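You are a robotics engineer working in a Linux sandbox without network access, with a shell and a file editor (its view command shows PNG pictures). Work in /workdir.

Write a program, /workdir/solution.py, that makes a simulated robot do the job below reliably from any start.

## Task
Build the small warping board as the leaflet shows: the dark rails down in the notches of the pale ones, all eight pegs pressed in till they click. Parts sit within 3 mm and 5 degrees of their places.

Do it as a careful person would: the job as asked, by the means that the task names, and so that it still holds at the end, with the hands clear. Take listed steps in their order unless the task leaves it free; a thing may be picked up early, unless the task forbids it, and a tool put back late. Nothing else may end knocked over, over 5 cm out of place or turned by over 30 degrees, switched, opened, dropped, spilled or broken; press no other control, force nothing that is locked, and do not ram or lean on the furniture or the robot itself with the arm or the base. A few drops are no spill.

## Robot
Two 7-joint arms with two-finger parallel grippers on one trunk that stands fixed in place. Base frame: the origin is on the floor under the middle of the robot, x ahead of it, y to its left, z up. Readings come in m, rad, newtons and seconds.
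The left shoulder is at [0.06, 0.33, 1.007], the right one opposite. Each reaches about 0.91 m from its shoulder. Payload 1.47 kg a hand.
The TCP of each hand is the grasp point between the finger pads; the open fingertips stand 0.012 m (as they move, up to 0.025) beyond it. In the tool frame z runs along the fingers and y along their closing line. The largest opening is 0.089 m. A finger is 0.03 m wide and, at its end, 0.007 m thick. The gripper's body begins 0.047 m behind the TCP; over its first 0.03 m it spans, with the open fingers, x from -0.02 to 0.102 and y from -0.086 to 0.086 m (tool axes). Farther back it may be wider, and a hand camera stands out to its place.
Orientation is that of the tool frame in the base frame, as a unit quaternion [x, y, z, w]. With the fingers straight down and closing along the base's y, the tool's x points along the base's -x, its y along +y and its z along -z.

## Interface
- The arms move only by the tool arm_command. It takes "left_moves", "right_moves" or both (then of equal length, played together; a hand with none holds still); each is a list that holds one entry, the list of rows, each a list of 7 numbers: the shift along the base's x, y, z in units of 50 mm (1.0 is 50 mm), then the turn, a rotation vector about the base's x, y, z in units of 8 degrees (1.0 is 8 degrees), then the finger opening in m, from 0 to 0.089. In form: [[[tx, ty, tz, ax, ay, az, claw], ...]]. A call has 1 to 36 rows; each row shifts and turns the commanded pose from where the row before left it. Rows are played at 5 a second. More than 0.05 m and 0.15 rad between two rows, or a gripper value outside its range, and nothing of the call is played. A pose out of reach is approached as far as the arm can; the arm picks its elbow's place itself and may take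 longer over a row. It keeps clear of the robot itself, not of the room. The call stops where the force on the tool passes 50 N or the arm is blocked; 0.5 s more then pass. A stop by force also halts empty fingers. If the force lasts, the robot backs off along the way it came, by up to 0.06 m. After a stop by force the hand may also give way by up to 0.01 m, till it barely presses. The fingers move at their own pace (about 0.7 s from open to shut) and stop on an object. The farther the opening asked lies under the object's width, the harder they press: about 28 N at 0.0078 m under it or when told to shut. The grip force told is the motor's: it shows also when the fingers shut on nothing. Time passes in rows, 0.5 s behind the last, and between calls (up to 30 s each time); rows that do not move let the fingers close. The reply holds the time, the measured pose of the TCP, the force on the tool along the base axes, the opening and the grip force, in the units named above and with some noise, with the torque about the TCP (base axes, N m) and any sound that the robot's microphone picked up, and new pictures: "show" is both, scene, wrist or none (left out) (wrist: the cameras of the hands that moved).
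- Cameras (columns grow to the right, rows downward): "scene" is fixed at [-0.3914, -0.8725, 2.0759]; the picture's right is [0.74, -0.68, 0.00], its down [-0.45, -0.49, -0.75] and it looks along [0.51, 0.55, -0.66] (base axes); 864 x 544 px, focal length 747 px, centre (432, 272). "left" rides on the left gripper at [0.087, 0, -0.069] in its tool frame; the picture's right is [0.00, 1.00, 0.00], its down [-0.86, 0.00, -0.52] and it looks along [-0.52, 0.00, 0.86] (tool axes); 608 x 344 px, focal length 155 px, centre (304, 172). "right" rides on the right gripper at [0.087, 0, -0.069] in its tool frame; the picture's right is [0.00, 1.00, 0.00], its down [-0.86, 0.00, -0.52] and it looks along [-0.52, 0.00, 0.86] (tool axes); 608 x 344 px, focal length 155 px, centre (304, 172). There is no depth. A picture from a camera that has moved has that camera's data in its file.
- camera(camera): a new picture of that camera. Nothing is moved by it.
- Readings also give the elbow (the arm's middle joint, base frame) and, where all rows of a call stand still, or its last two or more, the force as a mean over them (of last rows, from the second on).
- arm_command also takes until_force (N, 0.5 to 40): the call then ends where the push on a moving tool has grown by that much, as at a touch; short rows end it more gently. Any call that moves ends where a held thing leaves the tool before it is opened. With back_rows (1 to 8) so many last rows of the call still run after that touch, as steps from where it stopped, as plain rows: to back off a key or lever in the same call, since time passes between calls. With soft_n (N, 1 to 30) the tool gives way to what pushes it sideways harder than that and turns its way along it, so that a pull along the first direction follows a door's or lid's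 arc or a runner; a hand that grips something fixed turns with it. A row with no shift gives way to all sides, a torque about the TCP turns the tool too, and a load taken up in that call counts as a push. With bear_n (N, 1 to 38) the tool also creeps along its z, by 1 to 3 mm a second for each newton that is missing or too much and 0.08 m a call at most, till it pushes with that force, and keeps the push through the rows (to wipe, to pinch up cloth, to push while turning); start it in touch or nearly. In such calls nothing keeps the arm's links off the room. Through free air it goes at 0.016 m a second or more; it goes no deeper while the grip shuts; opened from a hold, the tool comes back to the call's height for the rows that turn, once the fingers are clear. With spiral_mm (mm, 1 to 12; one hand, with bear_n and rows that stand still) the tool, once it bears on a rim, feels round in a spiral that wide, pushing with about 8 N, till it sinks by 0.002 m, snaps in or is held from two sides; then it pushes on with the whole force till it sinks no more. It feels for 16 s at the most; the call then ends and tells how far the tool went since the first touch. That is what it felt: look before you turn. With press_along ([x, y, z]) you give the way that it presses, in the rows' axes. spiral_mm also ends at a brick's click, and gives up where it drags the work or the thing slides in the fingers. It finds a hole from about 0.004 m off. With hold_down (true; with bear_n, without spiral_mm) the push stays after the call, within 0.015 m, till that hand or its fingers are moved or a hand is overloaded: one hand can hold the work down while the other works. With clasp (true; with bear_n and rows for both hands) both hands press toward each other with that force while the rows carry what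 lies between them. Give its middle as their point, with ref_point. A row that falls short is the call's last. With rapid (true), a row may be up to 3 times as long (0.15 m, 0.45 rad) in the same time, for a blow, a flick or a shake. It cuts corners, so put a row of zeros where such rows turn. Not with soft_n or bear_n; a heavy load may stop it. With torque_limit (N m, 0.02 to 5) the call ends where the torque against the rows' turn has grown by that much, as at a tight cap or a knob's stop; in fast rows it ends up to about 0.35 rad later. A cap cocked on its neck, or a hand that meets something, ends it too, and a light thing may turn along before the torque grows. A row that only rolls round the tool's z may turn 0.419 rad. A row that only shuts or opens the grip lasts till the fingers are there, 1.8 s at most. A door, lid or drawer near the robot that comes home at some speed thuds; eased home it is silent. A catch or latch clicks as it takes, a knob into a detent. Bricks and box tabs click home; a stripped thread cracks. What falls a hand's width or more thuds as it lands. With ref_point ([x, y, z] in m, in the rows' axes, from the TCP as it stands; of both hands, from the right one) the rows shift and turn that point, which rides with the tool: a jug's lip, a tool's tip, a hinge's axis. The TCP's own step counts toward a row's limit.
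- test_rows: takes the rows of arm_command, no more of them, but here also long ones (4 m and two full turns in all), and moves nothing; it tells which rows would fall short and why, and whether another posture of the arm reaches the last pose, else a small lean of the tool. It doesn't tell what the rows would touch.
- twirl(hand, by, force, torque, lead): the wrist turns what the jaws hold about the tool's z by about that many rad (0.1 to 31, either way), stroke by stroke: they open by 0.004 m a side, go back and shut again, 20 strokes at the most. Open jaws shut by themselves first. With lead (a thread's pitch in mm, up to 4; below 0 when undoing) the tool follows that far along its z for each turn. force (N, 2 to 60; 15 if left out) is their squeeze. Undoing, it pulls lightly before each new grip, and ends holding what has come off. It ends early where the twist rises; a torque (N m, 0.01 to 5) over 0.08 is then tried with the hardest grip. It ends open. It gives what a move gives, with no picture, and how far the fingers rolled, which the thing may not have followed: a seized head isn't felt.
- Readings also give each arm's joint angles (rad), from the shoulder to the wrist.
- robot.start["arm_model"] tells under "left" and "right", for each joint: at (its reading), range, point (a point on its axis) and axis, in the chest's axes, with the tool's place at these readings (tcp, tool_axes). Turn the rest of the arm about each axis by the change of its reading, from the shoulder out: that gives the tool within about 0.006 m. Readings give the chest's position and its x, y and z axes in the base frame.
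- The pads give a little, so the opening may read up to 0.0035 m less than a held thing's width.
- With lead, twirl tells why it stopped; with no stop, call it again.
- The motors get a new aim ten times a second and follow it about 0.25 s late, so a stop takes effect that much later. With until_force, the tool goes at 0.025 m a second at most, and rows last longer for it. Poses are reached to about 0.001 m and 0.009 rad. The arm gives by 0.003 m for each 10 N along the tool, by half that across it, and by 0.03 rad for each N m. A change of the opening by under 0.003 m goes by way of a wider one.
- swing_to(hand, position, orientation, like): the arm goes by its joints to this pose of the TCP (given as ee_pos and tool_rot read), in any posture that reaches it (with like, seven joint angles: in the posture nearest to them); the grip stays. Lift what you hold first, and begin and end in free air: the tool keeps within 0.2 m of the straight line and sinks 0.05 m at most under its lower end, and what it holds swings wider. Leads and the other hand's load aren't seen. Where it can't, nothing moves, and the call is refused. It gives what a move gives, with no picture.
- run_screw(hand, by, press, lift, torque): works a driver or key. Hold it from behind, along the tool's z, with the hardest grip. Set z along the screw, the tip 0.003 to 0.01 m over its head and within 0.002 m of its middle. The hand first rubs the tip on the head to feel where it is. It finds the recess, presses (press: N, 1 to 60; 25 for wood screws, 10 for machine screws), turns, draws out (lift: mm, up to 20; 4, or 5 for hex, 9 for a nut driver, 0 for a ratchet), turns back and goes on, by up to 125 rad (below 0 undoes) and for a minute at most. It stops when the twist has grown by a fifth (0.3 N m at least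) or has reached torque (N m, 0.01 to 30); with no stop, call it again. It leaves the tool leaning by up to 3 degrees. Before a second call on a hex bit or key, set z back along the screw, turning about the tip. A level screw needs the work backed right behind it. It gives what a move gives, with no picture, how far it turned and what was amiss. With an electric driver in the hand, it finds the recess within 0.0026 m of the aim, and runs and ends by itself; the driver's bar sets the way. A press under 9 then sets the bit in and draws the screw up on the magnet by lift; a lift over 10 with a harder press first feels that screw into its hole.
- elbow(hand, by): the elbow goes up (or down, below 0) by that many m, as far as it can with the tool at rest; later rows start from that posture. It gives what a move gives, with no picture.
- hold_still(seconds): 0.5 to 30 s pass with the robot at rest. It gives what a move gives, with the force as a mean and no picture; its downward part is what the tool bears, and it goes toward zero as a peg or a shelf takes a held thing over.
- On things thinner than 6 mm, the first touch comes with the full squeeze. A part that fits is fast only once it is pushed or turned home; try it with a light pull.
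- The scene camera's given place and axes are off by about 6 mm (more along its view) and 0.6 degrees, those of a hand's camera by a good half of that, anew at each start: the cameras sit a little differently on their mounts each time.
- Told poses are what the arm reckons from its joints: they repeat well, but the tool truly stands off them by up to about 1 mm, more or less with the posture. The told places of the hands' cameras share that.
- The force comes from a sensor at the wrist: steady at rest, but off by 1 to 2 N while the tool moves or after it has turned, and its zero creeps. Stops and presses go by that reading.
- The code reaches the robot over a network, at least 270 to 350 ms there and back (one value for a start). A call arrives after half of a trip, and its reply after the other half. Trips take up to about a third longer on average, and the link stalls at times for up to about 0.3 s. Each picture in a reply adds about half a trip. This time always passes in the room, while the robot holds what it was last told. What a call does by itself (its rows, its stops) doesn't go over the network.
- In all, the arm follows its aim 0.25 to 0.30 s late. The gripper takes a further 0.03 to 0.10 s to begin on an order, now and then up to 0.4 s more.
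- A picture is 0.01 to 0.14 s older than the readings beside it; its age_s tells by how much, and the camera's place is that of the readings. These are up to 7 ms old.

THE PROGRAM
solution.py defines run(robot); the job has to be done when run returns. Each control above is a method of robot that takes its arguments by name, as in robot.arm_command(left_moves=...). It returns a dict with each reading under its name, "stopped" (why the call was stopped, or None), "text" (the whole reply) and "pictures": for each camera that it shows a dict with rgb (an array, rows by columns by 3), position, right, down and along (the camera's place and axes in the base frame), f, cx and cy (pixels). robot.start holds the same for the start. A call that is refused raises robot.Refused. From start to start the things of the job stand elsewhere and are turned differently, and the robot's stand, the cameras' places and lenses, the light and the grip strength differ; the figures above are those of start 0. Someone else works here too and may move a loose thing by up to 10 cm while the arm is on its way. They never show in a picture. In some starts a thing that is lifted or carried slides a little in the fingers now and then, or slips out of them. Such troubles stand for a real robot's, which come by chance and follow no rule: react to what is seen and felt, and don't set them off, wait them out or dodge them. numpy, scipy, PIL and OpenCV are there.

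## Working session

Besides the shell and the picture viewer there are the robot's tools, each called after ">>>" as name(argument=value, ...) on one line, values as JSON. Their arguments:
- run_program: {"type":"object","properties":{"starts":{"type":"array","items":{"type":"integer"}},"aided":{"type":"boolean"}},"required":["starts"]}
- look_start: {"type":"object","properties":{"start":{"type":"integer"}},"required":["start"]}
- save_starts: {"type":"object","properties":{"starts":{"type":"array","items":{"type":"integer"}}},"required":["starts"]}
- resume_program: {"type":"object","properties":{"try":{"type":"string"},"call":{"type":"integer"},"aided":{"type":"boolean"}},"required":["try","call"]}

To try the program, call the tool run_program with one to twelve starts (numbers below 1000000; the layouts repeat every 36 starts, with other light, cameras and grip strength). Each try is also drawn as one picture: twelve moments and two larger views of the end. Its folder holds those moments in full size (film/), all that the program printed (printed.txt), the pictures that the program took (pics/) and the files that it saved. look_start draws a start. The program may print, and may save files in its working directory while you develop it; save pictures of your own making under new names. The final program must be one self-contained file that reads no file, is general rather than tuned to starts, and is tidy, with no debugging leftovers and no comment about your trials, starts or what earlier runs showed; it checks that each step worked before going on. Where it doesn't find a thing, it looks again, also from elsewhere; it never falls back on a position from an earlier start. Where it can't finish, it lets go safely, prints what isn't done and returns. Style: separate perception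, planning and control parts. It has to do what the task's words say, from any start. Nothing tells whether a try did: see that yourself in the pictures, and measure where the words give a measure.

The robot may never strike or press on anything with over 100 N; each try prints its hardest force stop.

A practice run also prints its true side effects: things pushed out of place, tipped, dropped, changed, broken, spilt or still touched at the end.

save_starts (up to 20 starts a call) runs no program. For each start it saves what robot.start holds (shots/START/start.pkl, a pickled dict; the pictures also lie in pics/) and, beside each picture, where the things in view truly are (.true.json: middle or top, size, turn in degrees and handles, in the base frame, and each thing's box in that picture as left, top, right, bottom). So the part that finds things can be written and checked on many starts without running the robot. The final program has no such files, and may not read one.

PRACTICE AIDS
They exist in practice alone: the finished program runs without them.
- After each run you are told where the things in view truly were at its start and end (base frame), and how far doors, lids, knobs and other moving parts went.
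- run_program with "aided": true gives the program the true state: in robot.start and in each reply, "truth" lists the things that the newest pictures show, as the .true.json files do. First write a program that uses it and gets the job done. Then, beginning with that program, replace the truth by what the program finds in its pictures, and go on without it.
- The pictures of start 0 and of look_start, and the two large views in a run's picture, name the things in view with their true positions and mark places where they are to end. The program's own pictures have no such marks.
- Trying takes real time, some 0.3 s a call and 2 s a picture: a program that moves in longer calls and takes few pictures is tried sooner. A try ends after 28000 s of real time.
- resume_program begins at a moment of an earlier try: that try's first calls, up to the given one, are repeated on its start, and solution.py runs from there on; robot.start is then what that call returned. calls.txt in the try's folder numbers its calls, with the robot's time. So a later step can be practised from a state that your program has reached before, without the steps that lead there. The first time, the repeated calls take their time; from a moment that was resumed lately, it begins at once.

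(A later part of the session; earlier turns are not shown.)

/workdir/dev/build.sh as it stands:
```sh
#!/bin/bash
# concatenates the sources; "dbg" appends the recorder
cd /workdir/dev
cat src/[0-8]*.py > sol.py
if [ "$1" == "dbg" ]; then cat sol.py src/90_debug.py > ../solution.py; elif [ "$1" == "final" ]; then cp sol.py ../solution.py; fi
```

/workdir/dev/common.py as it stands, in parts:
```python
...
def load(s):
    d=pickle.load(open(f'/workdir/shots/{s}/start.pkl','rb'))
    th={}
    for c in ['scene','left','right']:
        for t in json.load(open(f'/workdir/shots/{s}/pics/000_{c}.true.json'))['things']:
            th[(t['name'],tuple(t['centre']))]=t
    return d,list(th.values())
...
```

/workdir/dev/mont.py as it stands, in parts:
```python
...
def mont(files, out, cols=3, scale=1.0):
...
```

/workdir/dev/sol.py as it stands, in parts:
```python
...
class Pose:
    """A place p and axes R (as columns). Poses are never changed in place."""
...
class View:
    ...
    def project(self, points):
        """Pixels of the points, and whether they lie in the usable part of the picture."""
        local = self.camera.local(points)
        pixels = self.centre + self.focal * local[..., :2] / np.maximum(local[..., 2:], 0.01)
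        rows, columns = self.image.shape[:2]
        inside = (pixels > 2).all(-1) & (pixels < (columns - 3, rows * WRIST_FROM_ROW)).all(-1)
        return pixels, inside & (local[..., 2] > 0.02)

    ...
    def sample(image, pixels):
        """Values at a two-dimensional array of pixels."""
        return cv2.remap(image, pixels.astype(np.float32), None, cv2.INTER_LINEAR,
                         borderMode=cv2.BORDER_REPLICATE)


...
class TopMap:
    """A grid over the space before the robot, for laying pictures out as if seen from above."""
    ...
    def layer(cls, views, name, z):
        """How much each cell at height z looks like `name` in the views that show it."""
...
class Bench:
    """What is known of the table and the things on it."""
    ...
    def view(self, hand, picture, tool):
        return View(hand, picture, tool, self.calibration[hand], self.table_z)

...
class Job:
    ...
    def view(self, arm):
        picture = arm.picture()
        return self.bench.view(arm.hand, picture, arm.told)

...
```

```bash
cd /workdir; grep -n -A16 "def unfold\|def swing\|def home\|def to_station" runs/010_start7/solution.py | head -80; cat dev/elb.py; cut -c1-200 runs/011_start6/log.txt | grep -v "EXTRA {'.* hand out\|STOPPED stopped in row 8" | head -100
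```

```text
1348:    def unfold(self):
1349-        """Brings each hand in from its side, and turns its camera outward the way its wrist allows."""
1350-        for hand, arm in self.arms.items():
1351-            station = self.station(hand)
1352-            height = max(arm.pose.p[2], station.p[2])
1353-            inward = Pose((arm.pose.p[0] * 0.7 + station.p[0] * 0.3, station.p[1], height), arm.pose.R)
1354-            half_turn = -SIDE[hand] * arm.reply[f"{hand}_joint angles"][6] / 2
1355-            arm.move(inward, Pose(station.p, arm.pose.R).turned(half_turn * UP), station)
1356-
1357-    def get_acquainted(self):
1358-        """Finds everything, and calibrates the hand cameras on the rails."""
1359-        for attempt in range(4):
1360-            for hand, arm in self.arms.items():
1361-                arm.move(self.station(hand).shifted(attempt * np.array([0.02, -0.03 * SIDE[hand], 0])),
1362-                         rest=3, show="wrist")
1363-            overview = [self.view(arm) for arm in self.arms.values()]
1364-            if not self.bench.discover(overview):
import sys,pickle,numpy as np,glob
np.set_printoptions(precision=2,suppress=True,linewidth=200)
for f in sorted(glob.glob(f'../runs/{sys.argv[1]}/rec.pkl')):
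    rec=pickle.load(open(f,'rb')); out=[f.split('/')[2]]
    for h in('left','right'):
        E=np.array([r[2][h+'_elbow'] for r in rec if h+'_elbow' in r[2]]); out+=[h,E.min(0),E.max(0)]
    print(*out)
    if len(sys.argv)>2:
        h=sys.argv[2]
        for i,r in enumerate(rec[:int(sys.argv[3])]):
            if i==0 or h+'_moves' in r[1] or r[1].get('hand')==h: print(i,r[0][:5],np.array(r[2][h+'_ee_pos']),np.array(r[2][h+'_elbow']),np.array(r[2][h+'_joint angles']))
[2 8.8]   elbow right -0.833 [0.075, -0.4621, 1.2728] -> -0.309 [0.026, -0.38, 1.2989] [-0.1  0.4 -0.2]
[4 13.4] SETBACK the right arm does not reach its goal
[7 16.6] SETBACK the right arm does not reach its goal
[10 24.1] search 0.8s True pale[ 754.1 -138.5  747.3]y-83.4 in None err [ 2.1 -2.5 -2.7]
[10 24.1] search 0.8s True pale[627.6 -85.1 745.4]y73.8 in None err [ 2.6 -3.1 -4.6]
[10 24.1] search 0.9s True dark[ 680.6 -355.   749.2]y-11.9 in None err [ 1.6 -0.  -0.8]
[10 24.1] search 0.7s True dark[ 676.5 -475.7  750. ]y-6.7 in None err [ 2.5  1.3 -0. ]
[10 24.1]   level_off pale [-1.2 -0.8]
[10 24.1]   level_off pale [-2.6 -3. ]
[10 24.1]   level_off dark [1. 1.]
[10 24.1]   level_off dark [2.  1.5]
[10 24.1] search 2.6s False stand[0. 0. 0.]y-0.0 in None err [-699. -201. -752.]
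[10 24.1] discover 9.0s False
[10 24.1] SETBACK not all of the parts are to be seen
[14 40.1] search 0.9s True pale[ 753.5 -138.3  747.4]y-83.4 in None err [ 1.5 -2.3 -2.6]
[14 40.1] search 0.8s True pale[626.9 -84.7 745.6]y73.6 in None err [ 1.9 -2.7 -4.4]
[14 40.1] search 0.7s True dark[ 680.2 -354.8  749.5]y-12.1 in None err [ 1.2  0.2 -0.5]
[14 40.1] search 0.7s True dark[ 675.9 -475.2  750.2]y-6.7 in None err [1.9 1.8 0.2]
[14 40.1]   level_off pale [-1.3 -0.8]
[14 40.1]   level_off pale [-2.4 -3.3]
[14 40.1]   level_off dark [1.2 0.8]
[14 40.1]   level_off dark [2.1 1.3]
[14 40.1] search 2.6s True stand[701.7 199.  751. ]y-55.7 in None err [ 2.7 -2.  -1. ]
[14 40.1] discover 8.4s True
[17 56.0]   elbow left 0.445 [0.273, 0.255, 1.2012] -> 0.195 [0.259, 0.234, 1.207] [0.  0.1 0.3]
[19 61.5]   elbow left 0.471 [0.2739, 0.2571, 1.1999] -> 0.319 [0.2652, 0.2441, 1.2041] [-0.2 -0.2  0.1]
[21 67.0]   elbow left 0.607 [0.282, 0.269, 1.196] -> 0.515 [0.276, 0.2611, 1.199] [0.2 0.  0.1]
[24 75.8]   elbow right -0.314 [-0.087, -0.3929, 1.2581] -> -0.188 [-0.0881, -0.3601, 1.264] [ 0.1 -0.1  0.2]
[29 90.3]   elbow right 0.672 [0.258, -0.323, 1.2288] -> 0.583 [0.2542, -0.3131, 1.2319] [0.  0.2 0. ]
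[30 94.2] calibrate 2.3s True
[30 94.2]   track 0.6s pa99/369 pa85/435 da96/282 da98/209 st89/257 pe91/79 pe96/98 pe92/96 pe96/96 pe89/89 pe97/104 pe100/95 pe92/111 gone 
[30 94.2] table 0.7396 [[ 497.5 -545. ] [ 847.5  332.8]] Area([902.5 -30.  739.6]y0.0 [100.  257.5]) err [ 0.7  0.4 -0.4] [ 0.5  1.2 -0.4] [ 1.5  0.1 -0.4] [ 2.  -0.4 -0.4]
[30 94.2] next_step 0.4s Carry(pale[625.5 -80.8 749.6]y74.0 right [ 0.   0.  16.3]y0l0 [ 579.5 -100.   749.6]y90.0 False)
[33 103.4]   track 0.2s pa96/259 pa95/220 gone 
[35 108.1]   feel False off [-0.1  0.2 -0.8] F [0.1 0.  0.1]
[37 112.6]   track 0.4s pa95/242 pa*93/133 gone 
[37 112.6]   load moved pale [-0.1 -0.5  0.3] deg [-0.   0.1 -0. ] in tool [-0.5  0.5 15.7] err [ 1.   0.1 -0.4] seen True
[39 116.6]   feel False off [ 0.   0.6 -0.2] F [-0.2 -0.3 -0.8]
[42 121.0]   level_off pale [-0.2 -0.2]
[42 121.0]   track 0.2s pa97/240 pa92/224 da93/29 gone 
[42 121.0] next_step 0.1s Carry(pale[ 752.8 -135.5  749.6]y-83.3 right [ 1.8  0.  19.3]y-180l15 [723.9 -99.1 749.6]y-89.9 True)
[43 122.9]   elbow right 0.405 [0.2479, -0.2971, 1.2349] -> 0.017 [0.23, -0.2558, 1.24] [ 0.2 -0.2  0.2]
[44 125.4]   track 0.2s pa96/227 pa98/208 gone 
[44 125.4]   pales: shear -56.17 spacing 9.84 36.31
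[46 130.1]   feel False off [ 0.  -0.1 -0.6] F [0.  0.2 0.3]
[48 134.6]   track 0.4s pa*91/143 pa91/236 gone 
[48 134.6]   load moved pale [0.  0.5 0.4] deg [0.  0.1 0. ] in tool [-2.9  0.5 18.3] err [ 0.5  0.6 -0.1] seen True
[50 138.7]   feel False off [-0.4  0.2 -0.3] F [ 0.   0.1 -0.7]
[51 140.4]   settle 1 [[ 0.2  0.2  0.3] [-0.4  0.2 -0. ]]
[54 144.6]   level_off pale [0.5 0.2]
[54 144.6]   track 0.3s pa96/231 pa91/222 gone 
[54 144.6]   pales: shear 0.63 spacing 0.12 -0.51
[54 144.6] next_step 0.2s Carry(dark[ 680.5 -354.9  749.6]y-11.8 right [ 0.   0.  16.3]y0l0 [ 651.5 -213.2  749.6]y0.1 True)
[55 149.4]   track 0.4s pa73/192 pa93/147 da99/170 da78/152 gone 
[55 149.4]   pales: shear 0.63 spacing 0.12 -0.51
[57 154.1]   feel False off [-0.2  0.1  0.3] F [-0.1 -0.5  0. ]
[59 158.8]   track 0.3s pa90/140 pa97/178 da*82/126 da100/79 gone 
[59 158.8]   load moved dark [-0.2  0.2  0.2] deg [ 0.  -0.1  0.2] in tool [ 0.2  0.  15.4] err [ 0.5  0.2 -0.3] seen True
[59 158.8]   pales: shear 0.46 spacing 0.28 -0.27
[61 162.4]   feel True off [-0.5  0.4 22.3] F [-0.6 -0.2  0.5]
[62 167.2]   push off [-0.2  0.1  2.9] z 784.7 F [-0.8  0.6  4.7]
[63 172.1]   push off [0.3 0.1 2.9] z 784.7 F [-0.6  0.   4.8]
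[64 178.2]   push off [ 0.1 -1.1  0.1] z 781.4 F [-0.1 -0.2 -0.8]
[65 179.7]   feel True off [-0.5 -0.4 11.9] F [-0.1 -0.4  0.2]
[66 184.5]   push off [ 0.3 -0.4  3. ] z 774.4 F [-1.1 -0.1  5.4]
[67 189.3]   push off [ 0.7 -0.3  3.1] z 774.5 F [-0.1 -0.5  4.8]
[68 195.4]   push off [ 0.5 -0.5  3.5] z 774.4 F [-0.6  0.8  5. ]
[69 201.8]   push off [ 0.5 -0.8  3.5] z 774.4 F [-0.4 -0.7  5. ]
[71 210.9]   push off [ 1.6 -0.5  4.6] z 771.5 F [-0.1 -0.9  5.8]
[73 223.2]   push off [ 0.6 -2.3  2. ] z 764.9 F [-1.2 -2.8  4.7]
[74 224.5]   feel False off [ 0.6 -2.2  1.9] F [-0.9 -2.6  4.6]
[75 226.5]   push off [-0.1 -0.2  0.5] z 765.5 F [ 0.4 -1.3  1.4]
[78 230.8]   level_off dark [-0.   1.1]
[78 230.8]   track 0.2s pa95/178 pa92/188 da90/170 da100/98 gone 
[78 230.8]   pales: shear 0.29 spacing 0.20 0.51
[78 230.8] next_step 0.0s Carry(dark[ 675.4 -477.1  749.6]y-6.4 right [ 0.   0.  16.3]y0l0 [652.1  14.4 749.6]y-0.1 True)
[79 234.1]   track 0.2s pa83/42 pa94/121 da98/123 da95/170 gone 
[79 234.1]   pales: shear 0.29 spacing 0.20 0.51
[81 238.8]   feel False off [-0.1 -0.5 -0.2] F [0. 0. 0.]
[83 246.8]   track 0.3s pa97/143 pa98/151 da93/90 da*90/111 st100/76 pe100/10 pe100/14 pe100/24 pe100/33 gone 
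[83 246.8]   load moved dark [-0.7 -0.6  0.1] deg [ 0.   0.  -0.1] in tool [-0.5  0.  16. ] err [ 0.8  0.2 -0.7] seen True
[83 246.8]   pales: shear 0.46 spacing -0.09 0.33
[85 250.3]   feel True off [-0.4  0.3 21.8] F [ 0.  -0.1 -0.6]
[86 255.2]   push off [-0.3 -0.4  0. ] z 781.9 F [-0.  -0.3 -0.7]
[87 256.6]   feel True off [-0.1 -0.2 12.2] F [0.2 0.  0.3]
[88 261.5]   push off [-0.5 -0.7 -0.9] z 771.4 F [-0.1  0.5 -0.5]
[89 263.5]   feel True off [ 0.1 -0.4  2.1] F [ 0.1 -0.5  1.5]
[90 265.6]   push off [ 0.1 -0.2  0.4] z 766.0 F [ 0.7 -0.2  0.8]
[93 270.2]   level_off dark [0.3 1.3]
[93 270.2]   track 0.3s pa96/167 pa80/151 da81/127 da90/170 st100/98 pe82/17 pe100/12 pe100/14 pe93/32 pe100/19 gone 
[93 270.2]   pales: shear 0.93 spacing 0.26 0.08
[93 270.2] next_step 0.1s Insert(peg[717.4 122.7 746.6]ax[ 0.  0. 10.] left [-1.4 -0.7 80.8]y26l15 Hole(dark[ 651.9 -214.2  749.6]y-0.2 -0.0720 0))
[96 280.8]   track 0.2s pa55/183 pa81/163 da97/95 da95/154 st84/65 pe100/12 pe93/30 pe74/31 pe92/40 pe88/61 pe89/65 gone 
[96 280.8]   pales: shear 0.95 spacing 0.26 0.06
[98 285.5]   feel False off [-0.7 -0.1 -0.2] F [ 0.  -0.1 -0.2]
[101 292.9] STOPPED stopped in row 16 (left hand): the held thing left the tool; the commanded pose is now the measured one
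[101 292.9] SETBACK a part slipped out of the left hand
[103 296.1] TAKE STOCK
[105 302.1]   elbow right -0.417 [-0.082, -0.421, 1.2519] -> -0.333 [-0.085, -0.3973, 1.2578] [0.2 0.1 0.2]
[108 306.8]   track 0.7s pa97/317 pa77/322 da84/245 da97/240 st92/262 pe95/113 pe95/95 pe92/97 pe96/96 pe85/94 pe92/110 pe95/111 gone 
```

```bash
cd /workdir/dev; export OMP_NUM_THREADS=1 OPENBLAS_NUM_THREADS=1; cat common.py mont.py; cat > x6.py <<'E'
import sys,pickle,numpy as np,cv2,glob
import sol as S
from mont import mont
np.set_printoptions(precision=2,suppress=True,linewidth=250)
def overview(run):
    rec=pickle.load(open(f'{run}/rec.pkl','rb')); got={}
    for n,kw,r in rec[1:]:
        for h in ('left','right'):
            if h in r['pictures'] and h not in got: got[h]=(r['pictures'][h],S.Pose(r[h+'_ee_pos'],S.Rotation.from_quat(r[h+'_tool_rot']).as_matrix()))
        if len(got)==2: return got
if __name__=='__main__':
  ims=[]
  for run in sys.argv[1:]:
    got=overview('../runs/'+run); b=S.Bench(); views=[b.view(h,*got[h]) for h in S.SIDE]
    ims+=[np.ascontiguousarray(got[h][0]['rgb'][...,::-1]) for h in S.SIDE]
    def overlap(z):
        layers = np.array([[S.TopMap.layer([view], kind, z) for kind in S.RAIL_LENGTH] for view in views])
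        layers = layers[:, :, S.TopMap.X[:, 0] > views[0].camera.p[0]]
        return layers.min(0).sum() / max(layers.max(0).sum(), 1)
    print(run,np.array([overlap(z) for z in np.arange(.7,.83,.005)]))
  mont(ims,'a.png',2)
E
./build.sh; python3 x6.py 011_start3 011_start1 011_start6
```

```text
import json,pickle,cv2,numpy as np
def load(s):
    d=pickle.load(open(f'/workdir/shots/{s}/start.pkl','rb'))
    th={}
    for c in ['scene','left','right']:
        for t in json.load(open(f'/workdir/shots/{s}/pics/000_{c}.true.json'))['things']:
            th[(t['name'],tuple(t['centre']))]=t
    return d,list(th.values())
def proj(p,P):
    D=np.asarray(P,float)-np.array(p['position'])
    z=D@np.array(p['along'])
    return np.stack([p['cx']+p['f']*(D@np.array(p['right']))/z,p['cy']+p['f']*(D@np.array(p['down']))/z],-1),z
def ortho(p,z,x0=0.4,x1=1.15,y0=-0.75,y1=0.75,res=0.002):
    xs=np.arange(x1,x0,-res); ys=np.arange(y1,y0,-res)
    X,Y=np.meshgrid(xs,ys,indexing='ij')
    uv,d=proj(p,np.stack([X,Y,np.full_like(X,z)],-1))
    uv[d<0.01]=-10
    return cv2.remap(p['rgb'],(uv[...,0]-.5).astype('f4'),(uv[...,1]-.5).astype('f4'),cv2.INTER_CUBIC)
import sys, cv2, numpy as np
def mont(files, out, cols=3, scale=1.0):
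    ims=[cv2.imread(f) if isinstance(f,str) else f for f in files]
    ims=[cv2.resize(i,None,fx=scale,fy=scale,interpolation=cv2.INTER_AREA if scale<1 else cv2.INTER_CUBIC) for i in ims]
    h=max(i.shape[0] for i in ims); w=max(i.shape[1] for i in ims)
    rows=(len(ims)+cols-1)//cols
    M=np.zeros((rows*h,cols*w,3),np.uint8)
    for k,i in enumerate(ims):
        M[(k//cols)*h:(k//cols)*h+i.shape[0],(k%cols)*w:(k%cols)*w+i.shape[1]]=i
    cv2.imwrite(out,M)
if __name__=='__main__':
    mont(sys.argv[4:],sys.argv[1],int(sys.argv[2]),float(sys.argv[3]))
011_start3 [0.27 0.28 0.3  0.31 0.33 0.34 0.35 0.36 0.37 0.37 0.37 0.36 0.35 0.33 0.31 0.29 0.26 0.24 0.22 0.2  0.18 0.16 0.14 0.13 0.11 0.09]
011_start1 [0.21 0.21 0.21 0.23 0.25 0.29 0.33 0.38 0.42 0.43 0.44 0.41 0.36 0.3  0.24 0.2  0.18 0.18 0.18 0.18 0.17 0.15 0.13 0.1  0.07 0.05]
011_start6 [0.06 0.06 0.07 0.09 0.11 0.15 0.2  0.24 0.27 0.27 0.26 0.23 0.2  0.16 0.14 0.11 0.09 0.08 0.08 0.08 0.1  0.11 0.12 0.12 0.09 0.07]
```

View /workdir/dev/a.png

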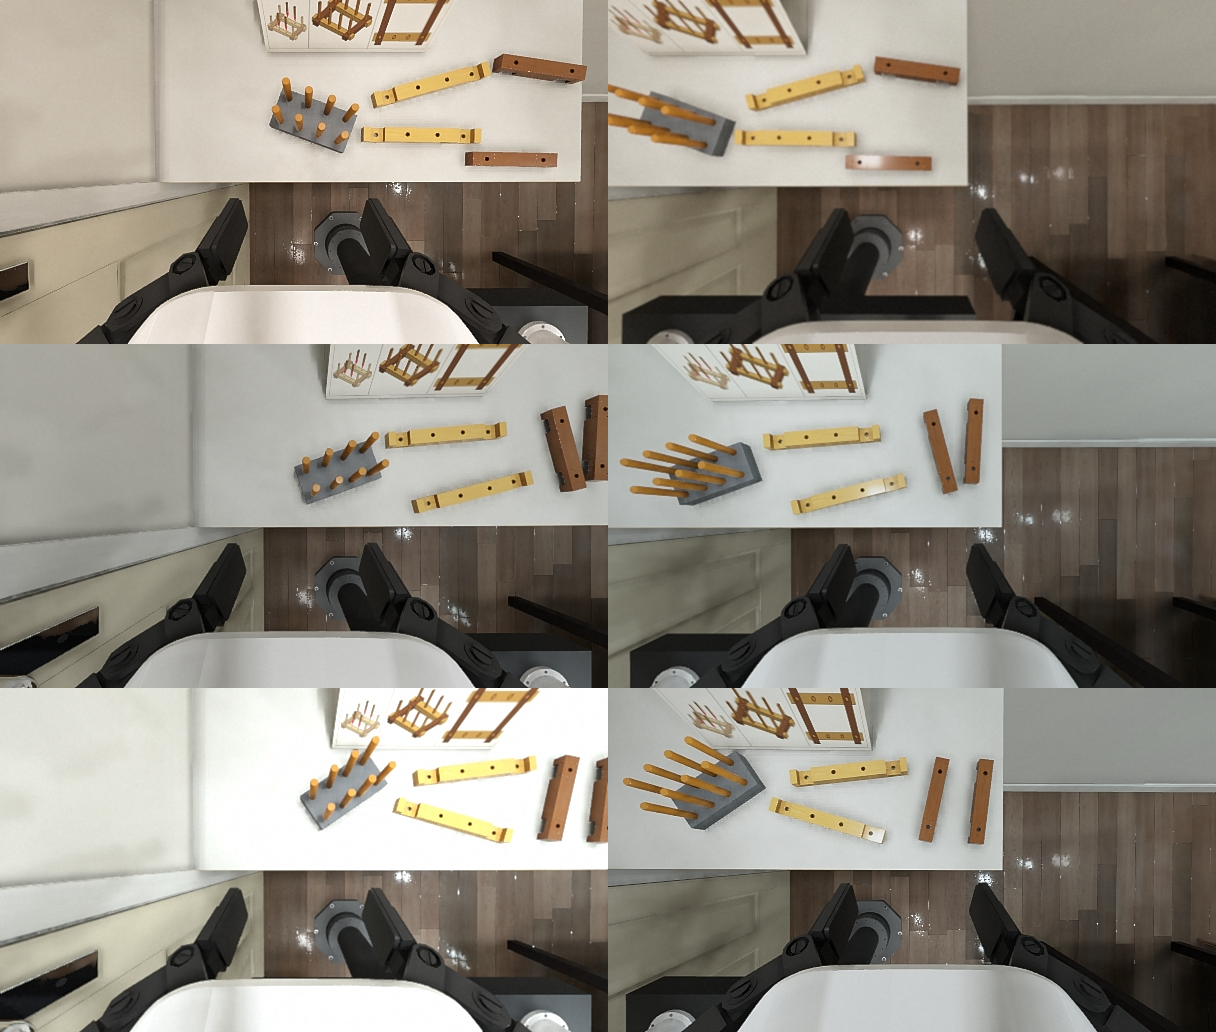

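```bash
cd /workdir/dev; export OMP_NUM_THREADS=1 OPENBLAS_NUM_THREADS=1; cat > x7.py <<'E'
import sys,glob,numpy as np,cv2,re
import sol as S
from x6 import overview
from common import load
np.set_printoptions(precision=2,suppress=True,linewidth=250)
done=set()
for run in sorted(glob.glob('../runs/0*'))[::-1]:
    s=int(run.split('start')[1])
    if s in done: continue
    try: got=overview(run)
    except Exception as e: continue
    if not got: continue
    done.add(s); d,T=load(s%36); b=S.Bench(); b.table_z=.74
    for h in S.SIDE:
        v=b.view(h,*got[h]); out=[s,h[0],np.round(np.median(got[h][0]['rgb'].reshape(-1,3)/v.image.reshape(-1,3).clip(1e-6),0))]
        for kind in ('pale','dark','peg'):
            P=[]
            for t in T:
                if kind in t['name'] and 'stand' not in t['name']:
                    c=np.array(t['centre']); P+=[c+(0,0,.01+(kind=='peg')*dz) for dz in (0,.02,.036)]
            px,ok=v.project(np.array(P)[None]); c=v.sample(v.image,px)[ok]
            hue=(c[:,1]-c[:,2])/(c[:,0]-c[:,2]); out+=[kind,np.percentile(hue,[10,50,90]) if len(hue) else None]
        print(*out)
E
python3 x7.py
```

```text
7 l [184. 181. 172.] pale [0.67 0.67 0.68] dark [0.39 0.39 0.39] peg [0.51 0.55 0.58]
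7 r [226. 215. 199.] pale [0.68 0.68 0.68] dark [0.41 0.42 0.42] peg None
6 l [255. 255. 255.] pale [0.95 0.97 0.99] dark [0.45 0.45 0.45] peg [0.51 0.55 0.66]
6 r [205. 209. 207.] pale [0.71 0.72 0.72] dark [0.42 0.42 0.43] peg [0.53 0.56 0.58]
3 l [221. 213. 201.] pale [0.72 0.72 0.73] dark [0.41 0.42 0.42] peg [0.5  0.55 0.58]
3 r [205. 200. 190.] pale [0.72 0.73 0.74] dark [0.32 0.38 0.43] peg [0.48 0.53 0.56]
1 l [183. 183. 178.] pale [0.7  0.71 0.71] dark [0.42 0.42 0.42] peg [0.5  0.54 0.56]
1 r [196. 202. 200.] pale [0.69 0.7  0.71] dark [0.42 0.43 0.43] peg [0.39 0.55 0.57]
8 l [198. 193. 183.] pale [0.67 0.69 0.71] dark [0.38 0.4  0.41] peg [0.48 0.53 0.57]
8 r [199. 199. 193.] pale [0.7  0.71 0.73] dark [0.4  0.41 0.42] peg [0.5  0.54 0.56]
4 l [198. 193. 182.] pale [0.73 0.73 0.73] dark [0.42 0.42 0.43] peg [0.43 0.55 0.57]
4 r [193. 188. 179.] pale [0.7  0.71 0.72] dark [0.4  0.41 0.41] peg [0.54 0.55 0.58]
2 l [217. 211. 198.] pale [0.72 0.72 0.72] dark [0.42 0.42 0.43] peg [0.51 0.55 0.58]
2 r [217. 210. 195.] pale [0.71 0.73 0.74] dark [0.41 0.42 0.43] peg [0.55 0.56 0.58]
0 l [178. 167. 149.] pale [0.74 0.75 0.75] dark [0.4  0.41 0.41] peg [0.53 0.56 0.59]
0 r [185. 179. 166.] pale [0.69 0.7  0.7 ] dark [0.41 0.42 0.43] peg [0.53 0.54 0.55]
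5 l [192. 202. 202.] pale [0.73 0.73 0.73] dark [0.39 0.4  0.42] peg [0.51 0.55 0.6 ]
5 r [222. 214. 204.] pale [0.72 0.73 0.74] dark [0.42 0.43 0.43] peg [0.54 0.56 0.58]
18 l [198. 197. 187.] pale [0.69 0.7  0.71] dark [-0.    0.19  0.39] peg [0.46 0.52 0.56]
18 r [213. 217. 214.] pale [0.7 0.7 0.7] dark [0.41 0.42 0.42] peg [0.52 0.54 0.56]
```

```bash
cd /workdir/dev; export OMP_NUM_THREADS=1 OPENBLAS_NUM_THREADS=1; cat > x8.py <<'E'
import sys,glob,numpy as np,pickle
for run in sys.argv[1:]:
    rec=pickle.load(open(f'../runs/{run}/rec.pkl','rb'))
    for h in('left','right'):
        print(run,h,[(i,int(np.percentile(r['pictures'][h]['rgb'][:170,:,2],75))) for i,(n,kw,r) in enumerate(rec) if h in r['pictures']][:22])
E
python3 x8.py 011_start6 011_start7; cut -c1-200 ../runs/011_start6/log.txt | grep -v "EXTRA {'.* hand out\|STOPPED stopped in row 8\|elbow" | sed -n 91,110p; echo; cut -c1-200 ../runs/011_start1/log.txt | grep -v "EXTRA {'.* hand out\|STOPPED stopped in row 8\|elbow" | grep -A28 calibrate
```

```text
011_start6 left [(0, 136), (9, 254), (13, 248), (16, 225), (18, 252), (20, 221), (22, 242), (96, 240), (101, 241), (107, 248), (302, 245), (318, 242), (322, 228), (323, 254), (329, 234)]
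011_start6 right [(0, 85), (10, 191), (14, 210), (25, 188), (26, 211), (28, 194), (30, 193), (33, 202), (37, 200), (42, 198), (44, 202), (48, 199), (54, 202), (55, 212), (59, 198), (78, 215), (79, 190), (83, 196), (93, 191), (108, 203), (110, 199), (111, 190)]
011_start7 left [(0, 119), (5, 167), (11, 173), (13, 171), (15, 164), (17, 157), (39, 159), (43, 158), (52, 177), (86, 160), (91, 170), (97, 145), (102, 181), (110, 166), (111, 144), (116, 175), (124, 155), (125, 157), (130, 173), (132, 145), (141, 159), (144, 156)]
011_start7 right [(0, 103), (6, 151), (19, 195), (21, 209), (23, 195), (25, 191), (27, 196), (31, 194), (36, 195), (54, 199), (58, 186), (67, 193), (68, 193), (72, 200), (82, 203), (142, 185), (167, 192), (168, 189), (169, 200), (173, 172)]
[103 296.1] TAKE STOCK
[108 306.8]   track 0.7s pa97/317 pa77/322 da84/245 da97/240 st92/262 pe95/113 pe95/95 pe92/97 pe96/96 pe85/94 pe92/110 pe95/111 gone 
[108 306.8]   pales: shear 0.95 spacing 0.29 0.07
[112 317.0]   level_off pale [0.2 0.1]
[112 317.0]   track 0.7s pa89/589 pa83/544 da94/484 da99/464 st99/336 pe97/46 pe100/13 pe97/69 pe96/25 pe82/87 pe93/66 pe100/66 gone 
[112 317.0] search 3.4s True peg[ 679.2 -123.   745.2]ax[-8.6  0.2  2.4] in None err [ 7.3  0.1 -1.4]
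[112 317.0]   level_off pale [1.4 1.4]
[112 317.0]   track 0.7s pa88/596 pa73/505 da89/459 da75/454 st99/337 pe97/45 pe100/11 pe98/69 pe96/25 pe98/85 pe97/67 pe100/66 gone 
[112 317.0] next_step 0.5s Carry(dark[ 652.4 -213.2  753. ]y-0.1 right [ 0.   0.  16.3]y0l0 [ 647.5 -374.3  749.6]y0.0 False)
[113 324.8]   level_off pale [0.5 0.2]
[113 324.8]   level_off pale [0.3 0.3]
[113 324.8]   level_off dark [0.5 1.2]
[113 324.8]   level_off dark [-0.2 -0.9]
[113 324.8]   track 0.3s pa92/166 pa94/147 da90/170 da100/93 gone 
[113 324.8]   pales: shear 1.09 spacing -0.05 -0.32
[115 329.5]   feel False off [-0.1  0.6  0.1] F [-0.2 -0.1  0.2]
[117 334.5]   level_off peg [16.7  1.4]
[117 334.5]   track 0.3s pa94/108 pa93/151 da*85/125 pe72/22 gone 
[117 334.5]   load moved dark [0.1 0.4 0.2] deg [ 0.   0.1 -0. ] in tool [ 0.2 -0.1 16.2] err [ 1.6  0.6 -0.4] seen True
[117 334.5]   pales: shear 1.09 spacing -0.05 -0.32

[40 116.9] calibrate 2.7s True
[40 116.9]   track 0.7s pa82/350 pa98/368 da98/267 da98/267 st96/231 pe93/72 pe88/79 pe70/58 pe95/71 pe50/64 pe94/79 pe97/70 pe93/113 gone 
[40 116.9] table 0.7381 [[ 497.5 -545. ] [ 847.5  344.7]] Area([925.   -2.5 738.1]y0.0 [100. 255.]) err [-0.1  0.2 -1.9] [-0.3  1.3 -1.9] [ 0.3 -0.1 -1.9] [ 0.3 -0.2 -1.9]
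[40 116.9] next_step 0.4s Carry(pale[ 584.9 -135.8  748.1]y-76.0 left [-1.8  0.  19.3]y0l15 [590.1 -78.1 748.1]y-85.5 True)
[44 131.4]   track 0.3s pa96/223 pa99/198 gone 
[46 136.1]   feel False off [0.3 0.1 0.3] F [ 0.  -0.3 -0.5]
[48 140.4]   track 0.4s pa*86/142 pa98/234 gone 
[48 140.4]   load moved pale [ 0.2 -0.5  1.1] deg [-0.   0.1 -0.1] in tool [-2.8  0.6 18.5] err [-1.2  0.7 -1.1] seen True
[50 144.5]   feel False off [0.1 0.4 0.1] F [-0.2  0.2 -0.7]
[51 146.2]   settle 1 [[-0.1  0.4  0.2] [ 0.2  0.4  0. ]]
[54 150.7]   level_off pale [0.8 0.2]
[54 150.7]   track 0.2s pa96/229 pa98/227 gone 
[54 150.7]   pales: shear 0.41 spacing -0.13 -0.16
[54 150.7] next_step 0.2s Carry(pale[589.8 -77.3 748.1]y-85.5 left [ 0.   0.  16.3]y0l0 [589.7 -77.7 748.1]y-85.5 True)
[55 153.2]   level_off pale [0.6 0.1]
[55 153.2]   track 0.2s pa95/218 pa91/211 st100/18 gone 
[55 153.2]   pales: shear 0.33 spacing -0.11 -0.08
[57 157.9]   feel False off [0.2 0.  0.5] F [-0.4  0.1  0.1]
[59 161.8]   track 0.3s pa*85/133 pa92/224 st83/12 gone 
[59 161.8]   load moved pale [ 0.4 -0.4  0.6] deg [0.1 0.1 0.1] in tool [ 0.3  0.6 16.4] err [-1.   1.1 -1.4] seen True
[61 165.8]   feel False off [ 0.2 -0.4  0.3] F [ 0.  -0.4 -0.9]
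[64 170.8]   settle 3 [[-0.1 -0.   0.4] [ 0.5  0.  -0.3]]
[67 175.6]   level_off pale [0.3 0.2]
[67 175.6]   track 0.2s pa97/224 pa93/220 st100/24 gone 
[67 175.6]   pales: shear -0.10 spacing 0.17 -0.26
[67 175.6] next_step 0.2s Carry(pale[589.9 -78.  748.1]y-85.4 left [ 0.   0.  16.3]y0l0 [589.9 -77.7 748.1]y-85.5 True)
[68 177.9]   level_off pale [0.6 0.3]
[68 177.9]   track 0.3s pa97/218 pa93/212 st100/20 gone 
[68 177.9]   pales: shear -0.13 spacing 0.33 -0.18
```

```bash
cd /workdir; grep -n -A42 "    def insert" runs/010_start7/solution.py | cut -c6-; grep -h "push off\|heard\|feel" runs/010_start8/log.txt | tail -16
```

```text
[27 97.5]   feel False off [ 0.1 -0.3 -0.4] F [-0.2 -0.1  0.1]
[31 107.7]   feel False off [-0.1 -0.3  0.1] F [-0.2  0.1 -0.5]
[36 121.2]   feel False off [-0.7 -0.3 -0.3] F [ 0.  -0.3 -0.1]
[40 133.0]   feel False off [-0.1 -0.4 -0.4] F [ 0.   0.  -0.9]
[50 155.5]   feel False off [ 0.5  0.3 -0.4] F [ 0.2 -0.2  0.1]
[54 166.0]   feel True off [ 0.  -0.1  4.3] F [ 0.1  0.1 -0.2]
[59 177.8]   feel False off [-0.   0.7 -0.3] F [-0.1 -0.1 -0.3]
[63 189.6]   feel True off [ 0.  -0.2 13.8] F [ 0.2 -0.1  0.1]
[64 194.9]   push off [0.5 0.1 2.9] z 775.3 F [-0.8 -0.8  4.7]
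[65 196.3]   feel True off [0.7 0.3 9.1] F [-0.3  0.3 -0.7]
[66 201.6]   push off [1.5 0.2 3.7] z 771.4 F [ 0.4 -0.1  4.4]
[67 202.9]   feel True off [1.5 0.3 8.9] F [0.4 0.4 1.2]
[68 210.0]   push off [-0.3  0.6  0.5] z 768.0 F [-0.2  0.7  0.8]
[69 211.3]   feel False off [-0.4  0.4  3.1] F [-1.5  0.3  4.4]
[76 229.2]   feel False off [-0.6 -0.4 -0.4] F [-0.1  0.   0. ]
[81 241.5]   feel True off [ 0.3 -0.4 13.5] F [0.  0.2 0.1]
```

```bash
cd /workdir; grep -n "def " runs/010_start7/solution.py | tail -22 | cut -c1-80 | tr '\n' ' '; grep -A24 "def press_home\|def drive" runs/010_start7/solution.py; grep -h -B3 -A1 "heard" runs/010_start7/log.txt | head -24
```

```text
1439:    def drag_rail(self, step): 1452:    def move_rail(self, step): 1475:    def lay_rail(self, arm, goal, precisely): 1482:    def seat_rail(self, arm, goal): 1495:    def build_frame(self): 1513:    def upright_tool(self, tool, tip): 1519:    def move_peg(self, step): 1549:    def set_pegs(self): 1557:    def run(self): 1564:def run(robot): 1572:def _log(*a): _LOG.append(f"[{_ST['n']} {_ST['t']}] " + ' '.join(str(x) for 1574:    def __init__(s, r): s._r = r; s.start = r.start; s.Refused = r.Refused; 1575:    def __getattr__(s, n): 1576:        def call(**kw): 1586:def _ps(p): return f"{p.p*1000}y{p.yaw/DEG:.1f}" 1587:def _ts(p): return f"{p.p*1000}y{tool_yaw(p)/DEG:.0f}l{np.arcsin(p.R[2,0])/ 1588:def _fmt(x): 1597:def _wrap(cls, name, before=None, after=None): 1600:    def g(self, *a, **k): 1606:def _after_track(b, r, old, views, *a, **k): 1624:def _sinit(s, *a): _si(s, *a); _log('SETBACK', *a) 1627:def run(robot): [157 450.5]   load moved [0.2 0.9 0.4] deg [0.7 0.3 0. ] in tool [-19.8  -0.3  78.6]
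[157 450.5]   pales: shear 0.68 spacing 0.02 0.26
[159 455.2]   feel False off [-0.  -0.2  4.9] F [-2.1  0.9  6.5]
[160 456.9] heard snap
[160 456.9]   push off [ 0.8 -0.4  7.4] z 822.7 F [-0.9  1.   9.3]
```

```bash
cd /workdir; sed -n 1519,1548p runs/010_start7/solution.py; grep -h -B1 -A1 "heard" runs/010_start{0,2,4}/log.txt | grep -v "^--" | head -30
```

```text
    def move_peg(self, step):
        arm, peg = self.arms[step.hand], step.peg
        space = Space(self.bench, [peg])
        tool = self.planner.best_yaw(space, arm.hand, peg_tool(peg.pose.p, 0, step.lean), peg.pose.p)[1]
        arm.set_opening(PEG_OPENING)
        self.travel(arm, tool.raised(0.05))
        self.look(arm, peg)
        self.grasp(arm, peg, peg_tool(peg.pose.p, tool_yaw(tool), step.lean), 2 * PEG_RADIUS)
        arm.move(arm.pose.raised(TENON_LENGTH + 0.012), pace=2 * SLOW)
        seat = hole_mouth(step.hole) - TENON_LENGTH * UP
        goal = self.planner.best_yaw(space, arm.hand, self.upright_tool(arm.pose, seat), seat)[1]
        self.travel(arm, self.planner.vantage(arm.hand, goal))
        self.look(arm, peg, step.hole.rail)
        goal = self.upright_tool(goal, hole_mouth(step.hole) - TENON_LENGTH * UP)
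        arm.move(*self.planner.route(arm.hand, arm.pose, goal.raised(TENON_LENGTH + 0.006), arm.gap), pace=STEADY)
        arm.feel(goal, 8)
        clicked = arm.clicked
        if arm.pose.p[2] > goal.p[2] + 0.011:
            raise Setback("a peg missed its hole")
        for depth in (0.008, 0.013, 0.018):
            if not clicked:
                arm.push(goal.raised(-depth))
                clicked = arm.clicked
        arm.push(goal)
        if not clicked:
            raise Setback("a peg did not click")
        self.release(arm, PEG_OPENING)
        peg.pose, peg.holder = Pose(hole_mouth(step.hole) - TENON_LENGTH * UP), step.hole.rail
        arm.move(arm.pose.raised(0.05))

[87 248.9]   feel False off [ 1.1 -0.7  6.6] F [-1.   1.7  7.4]
[88 250.6] heard snap
[88 250.6]   push off [ 1.5 -1.   9.6] z 821.9 F [-0.5  0.5  9.6]
[101 283.3]   feel False off [ 1.4 -0.2  4.8] F [-2.4  0.1  6.7]
[102 285.0] heard snap
[102 285.0]   push off [2.2 0.1 7.7] z 822.4 F [-1.1 -0.3  9. ]
```

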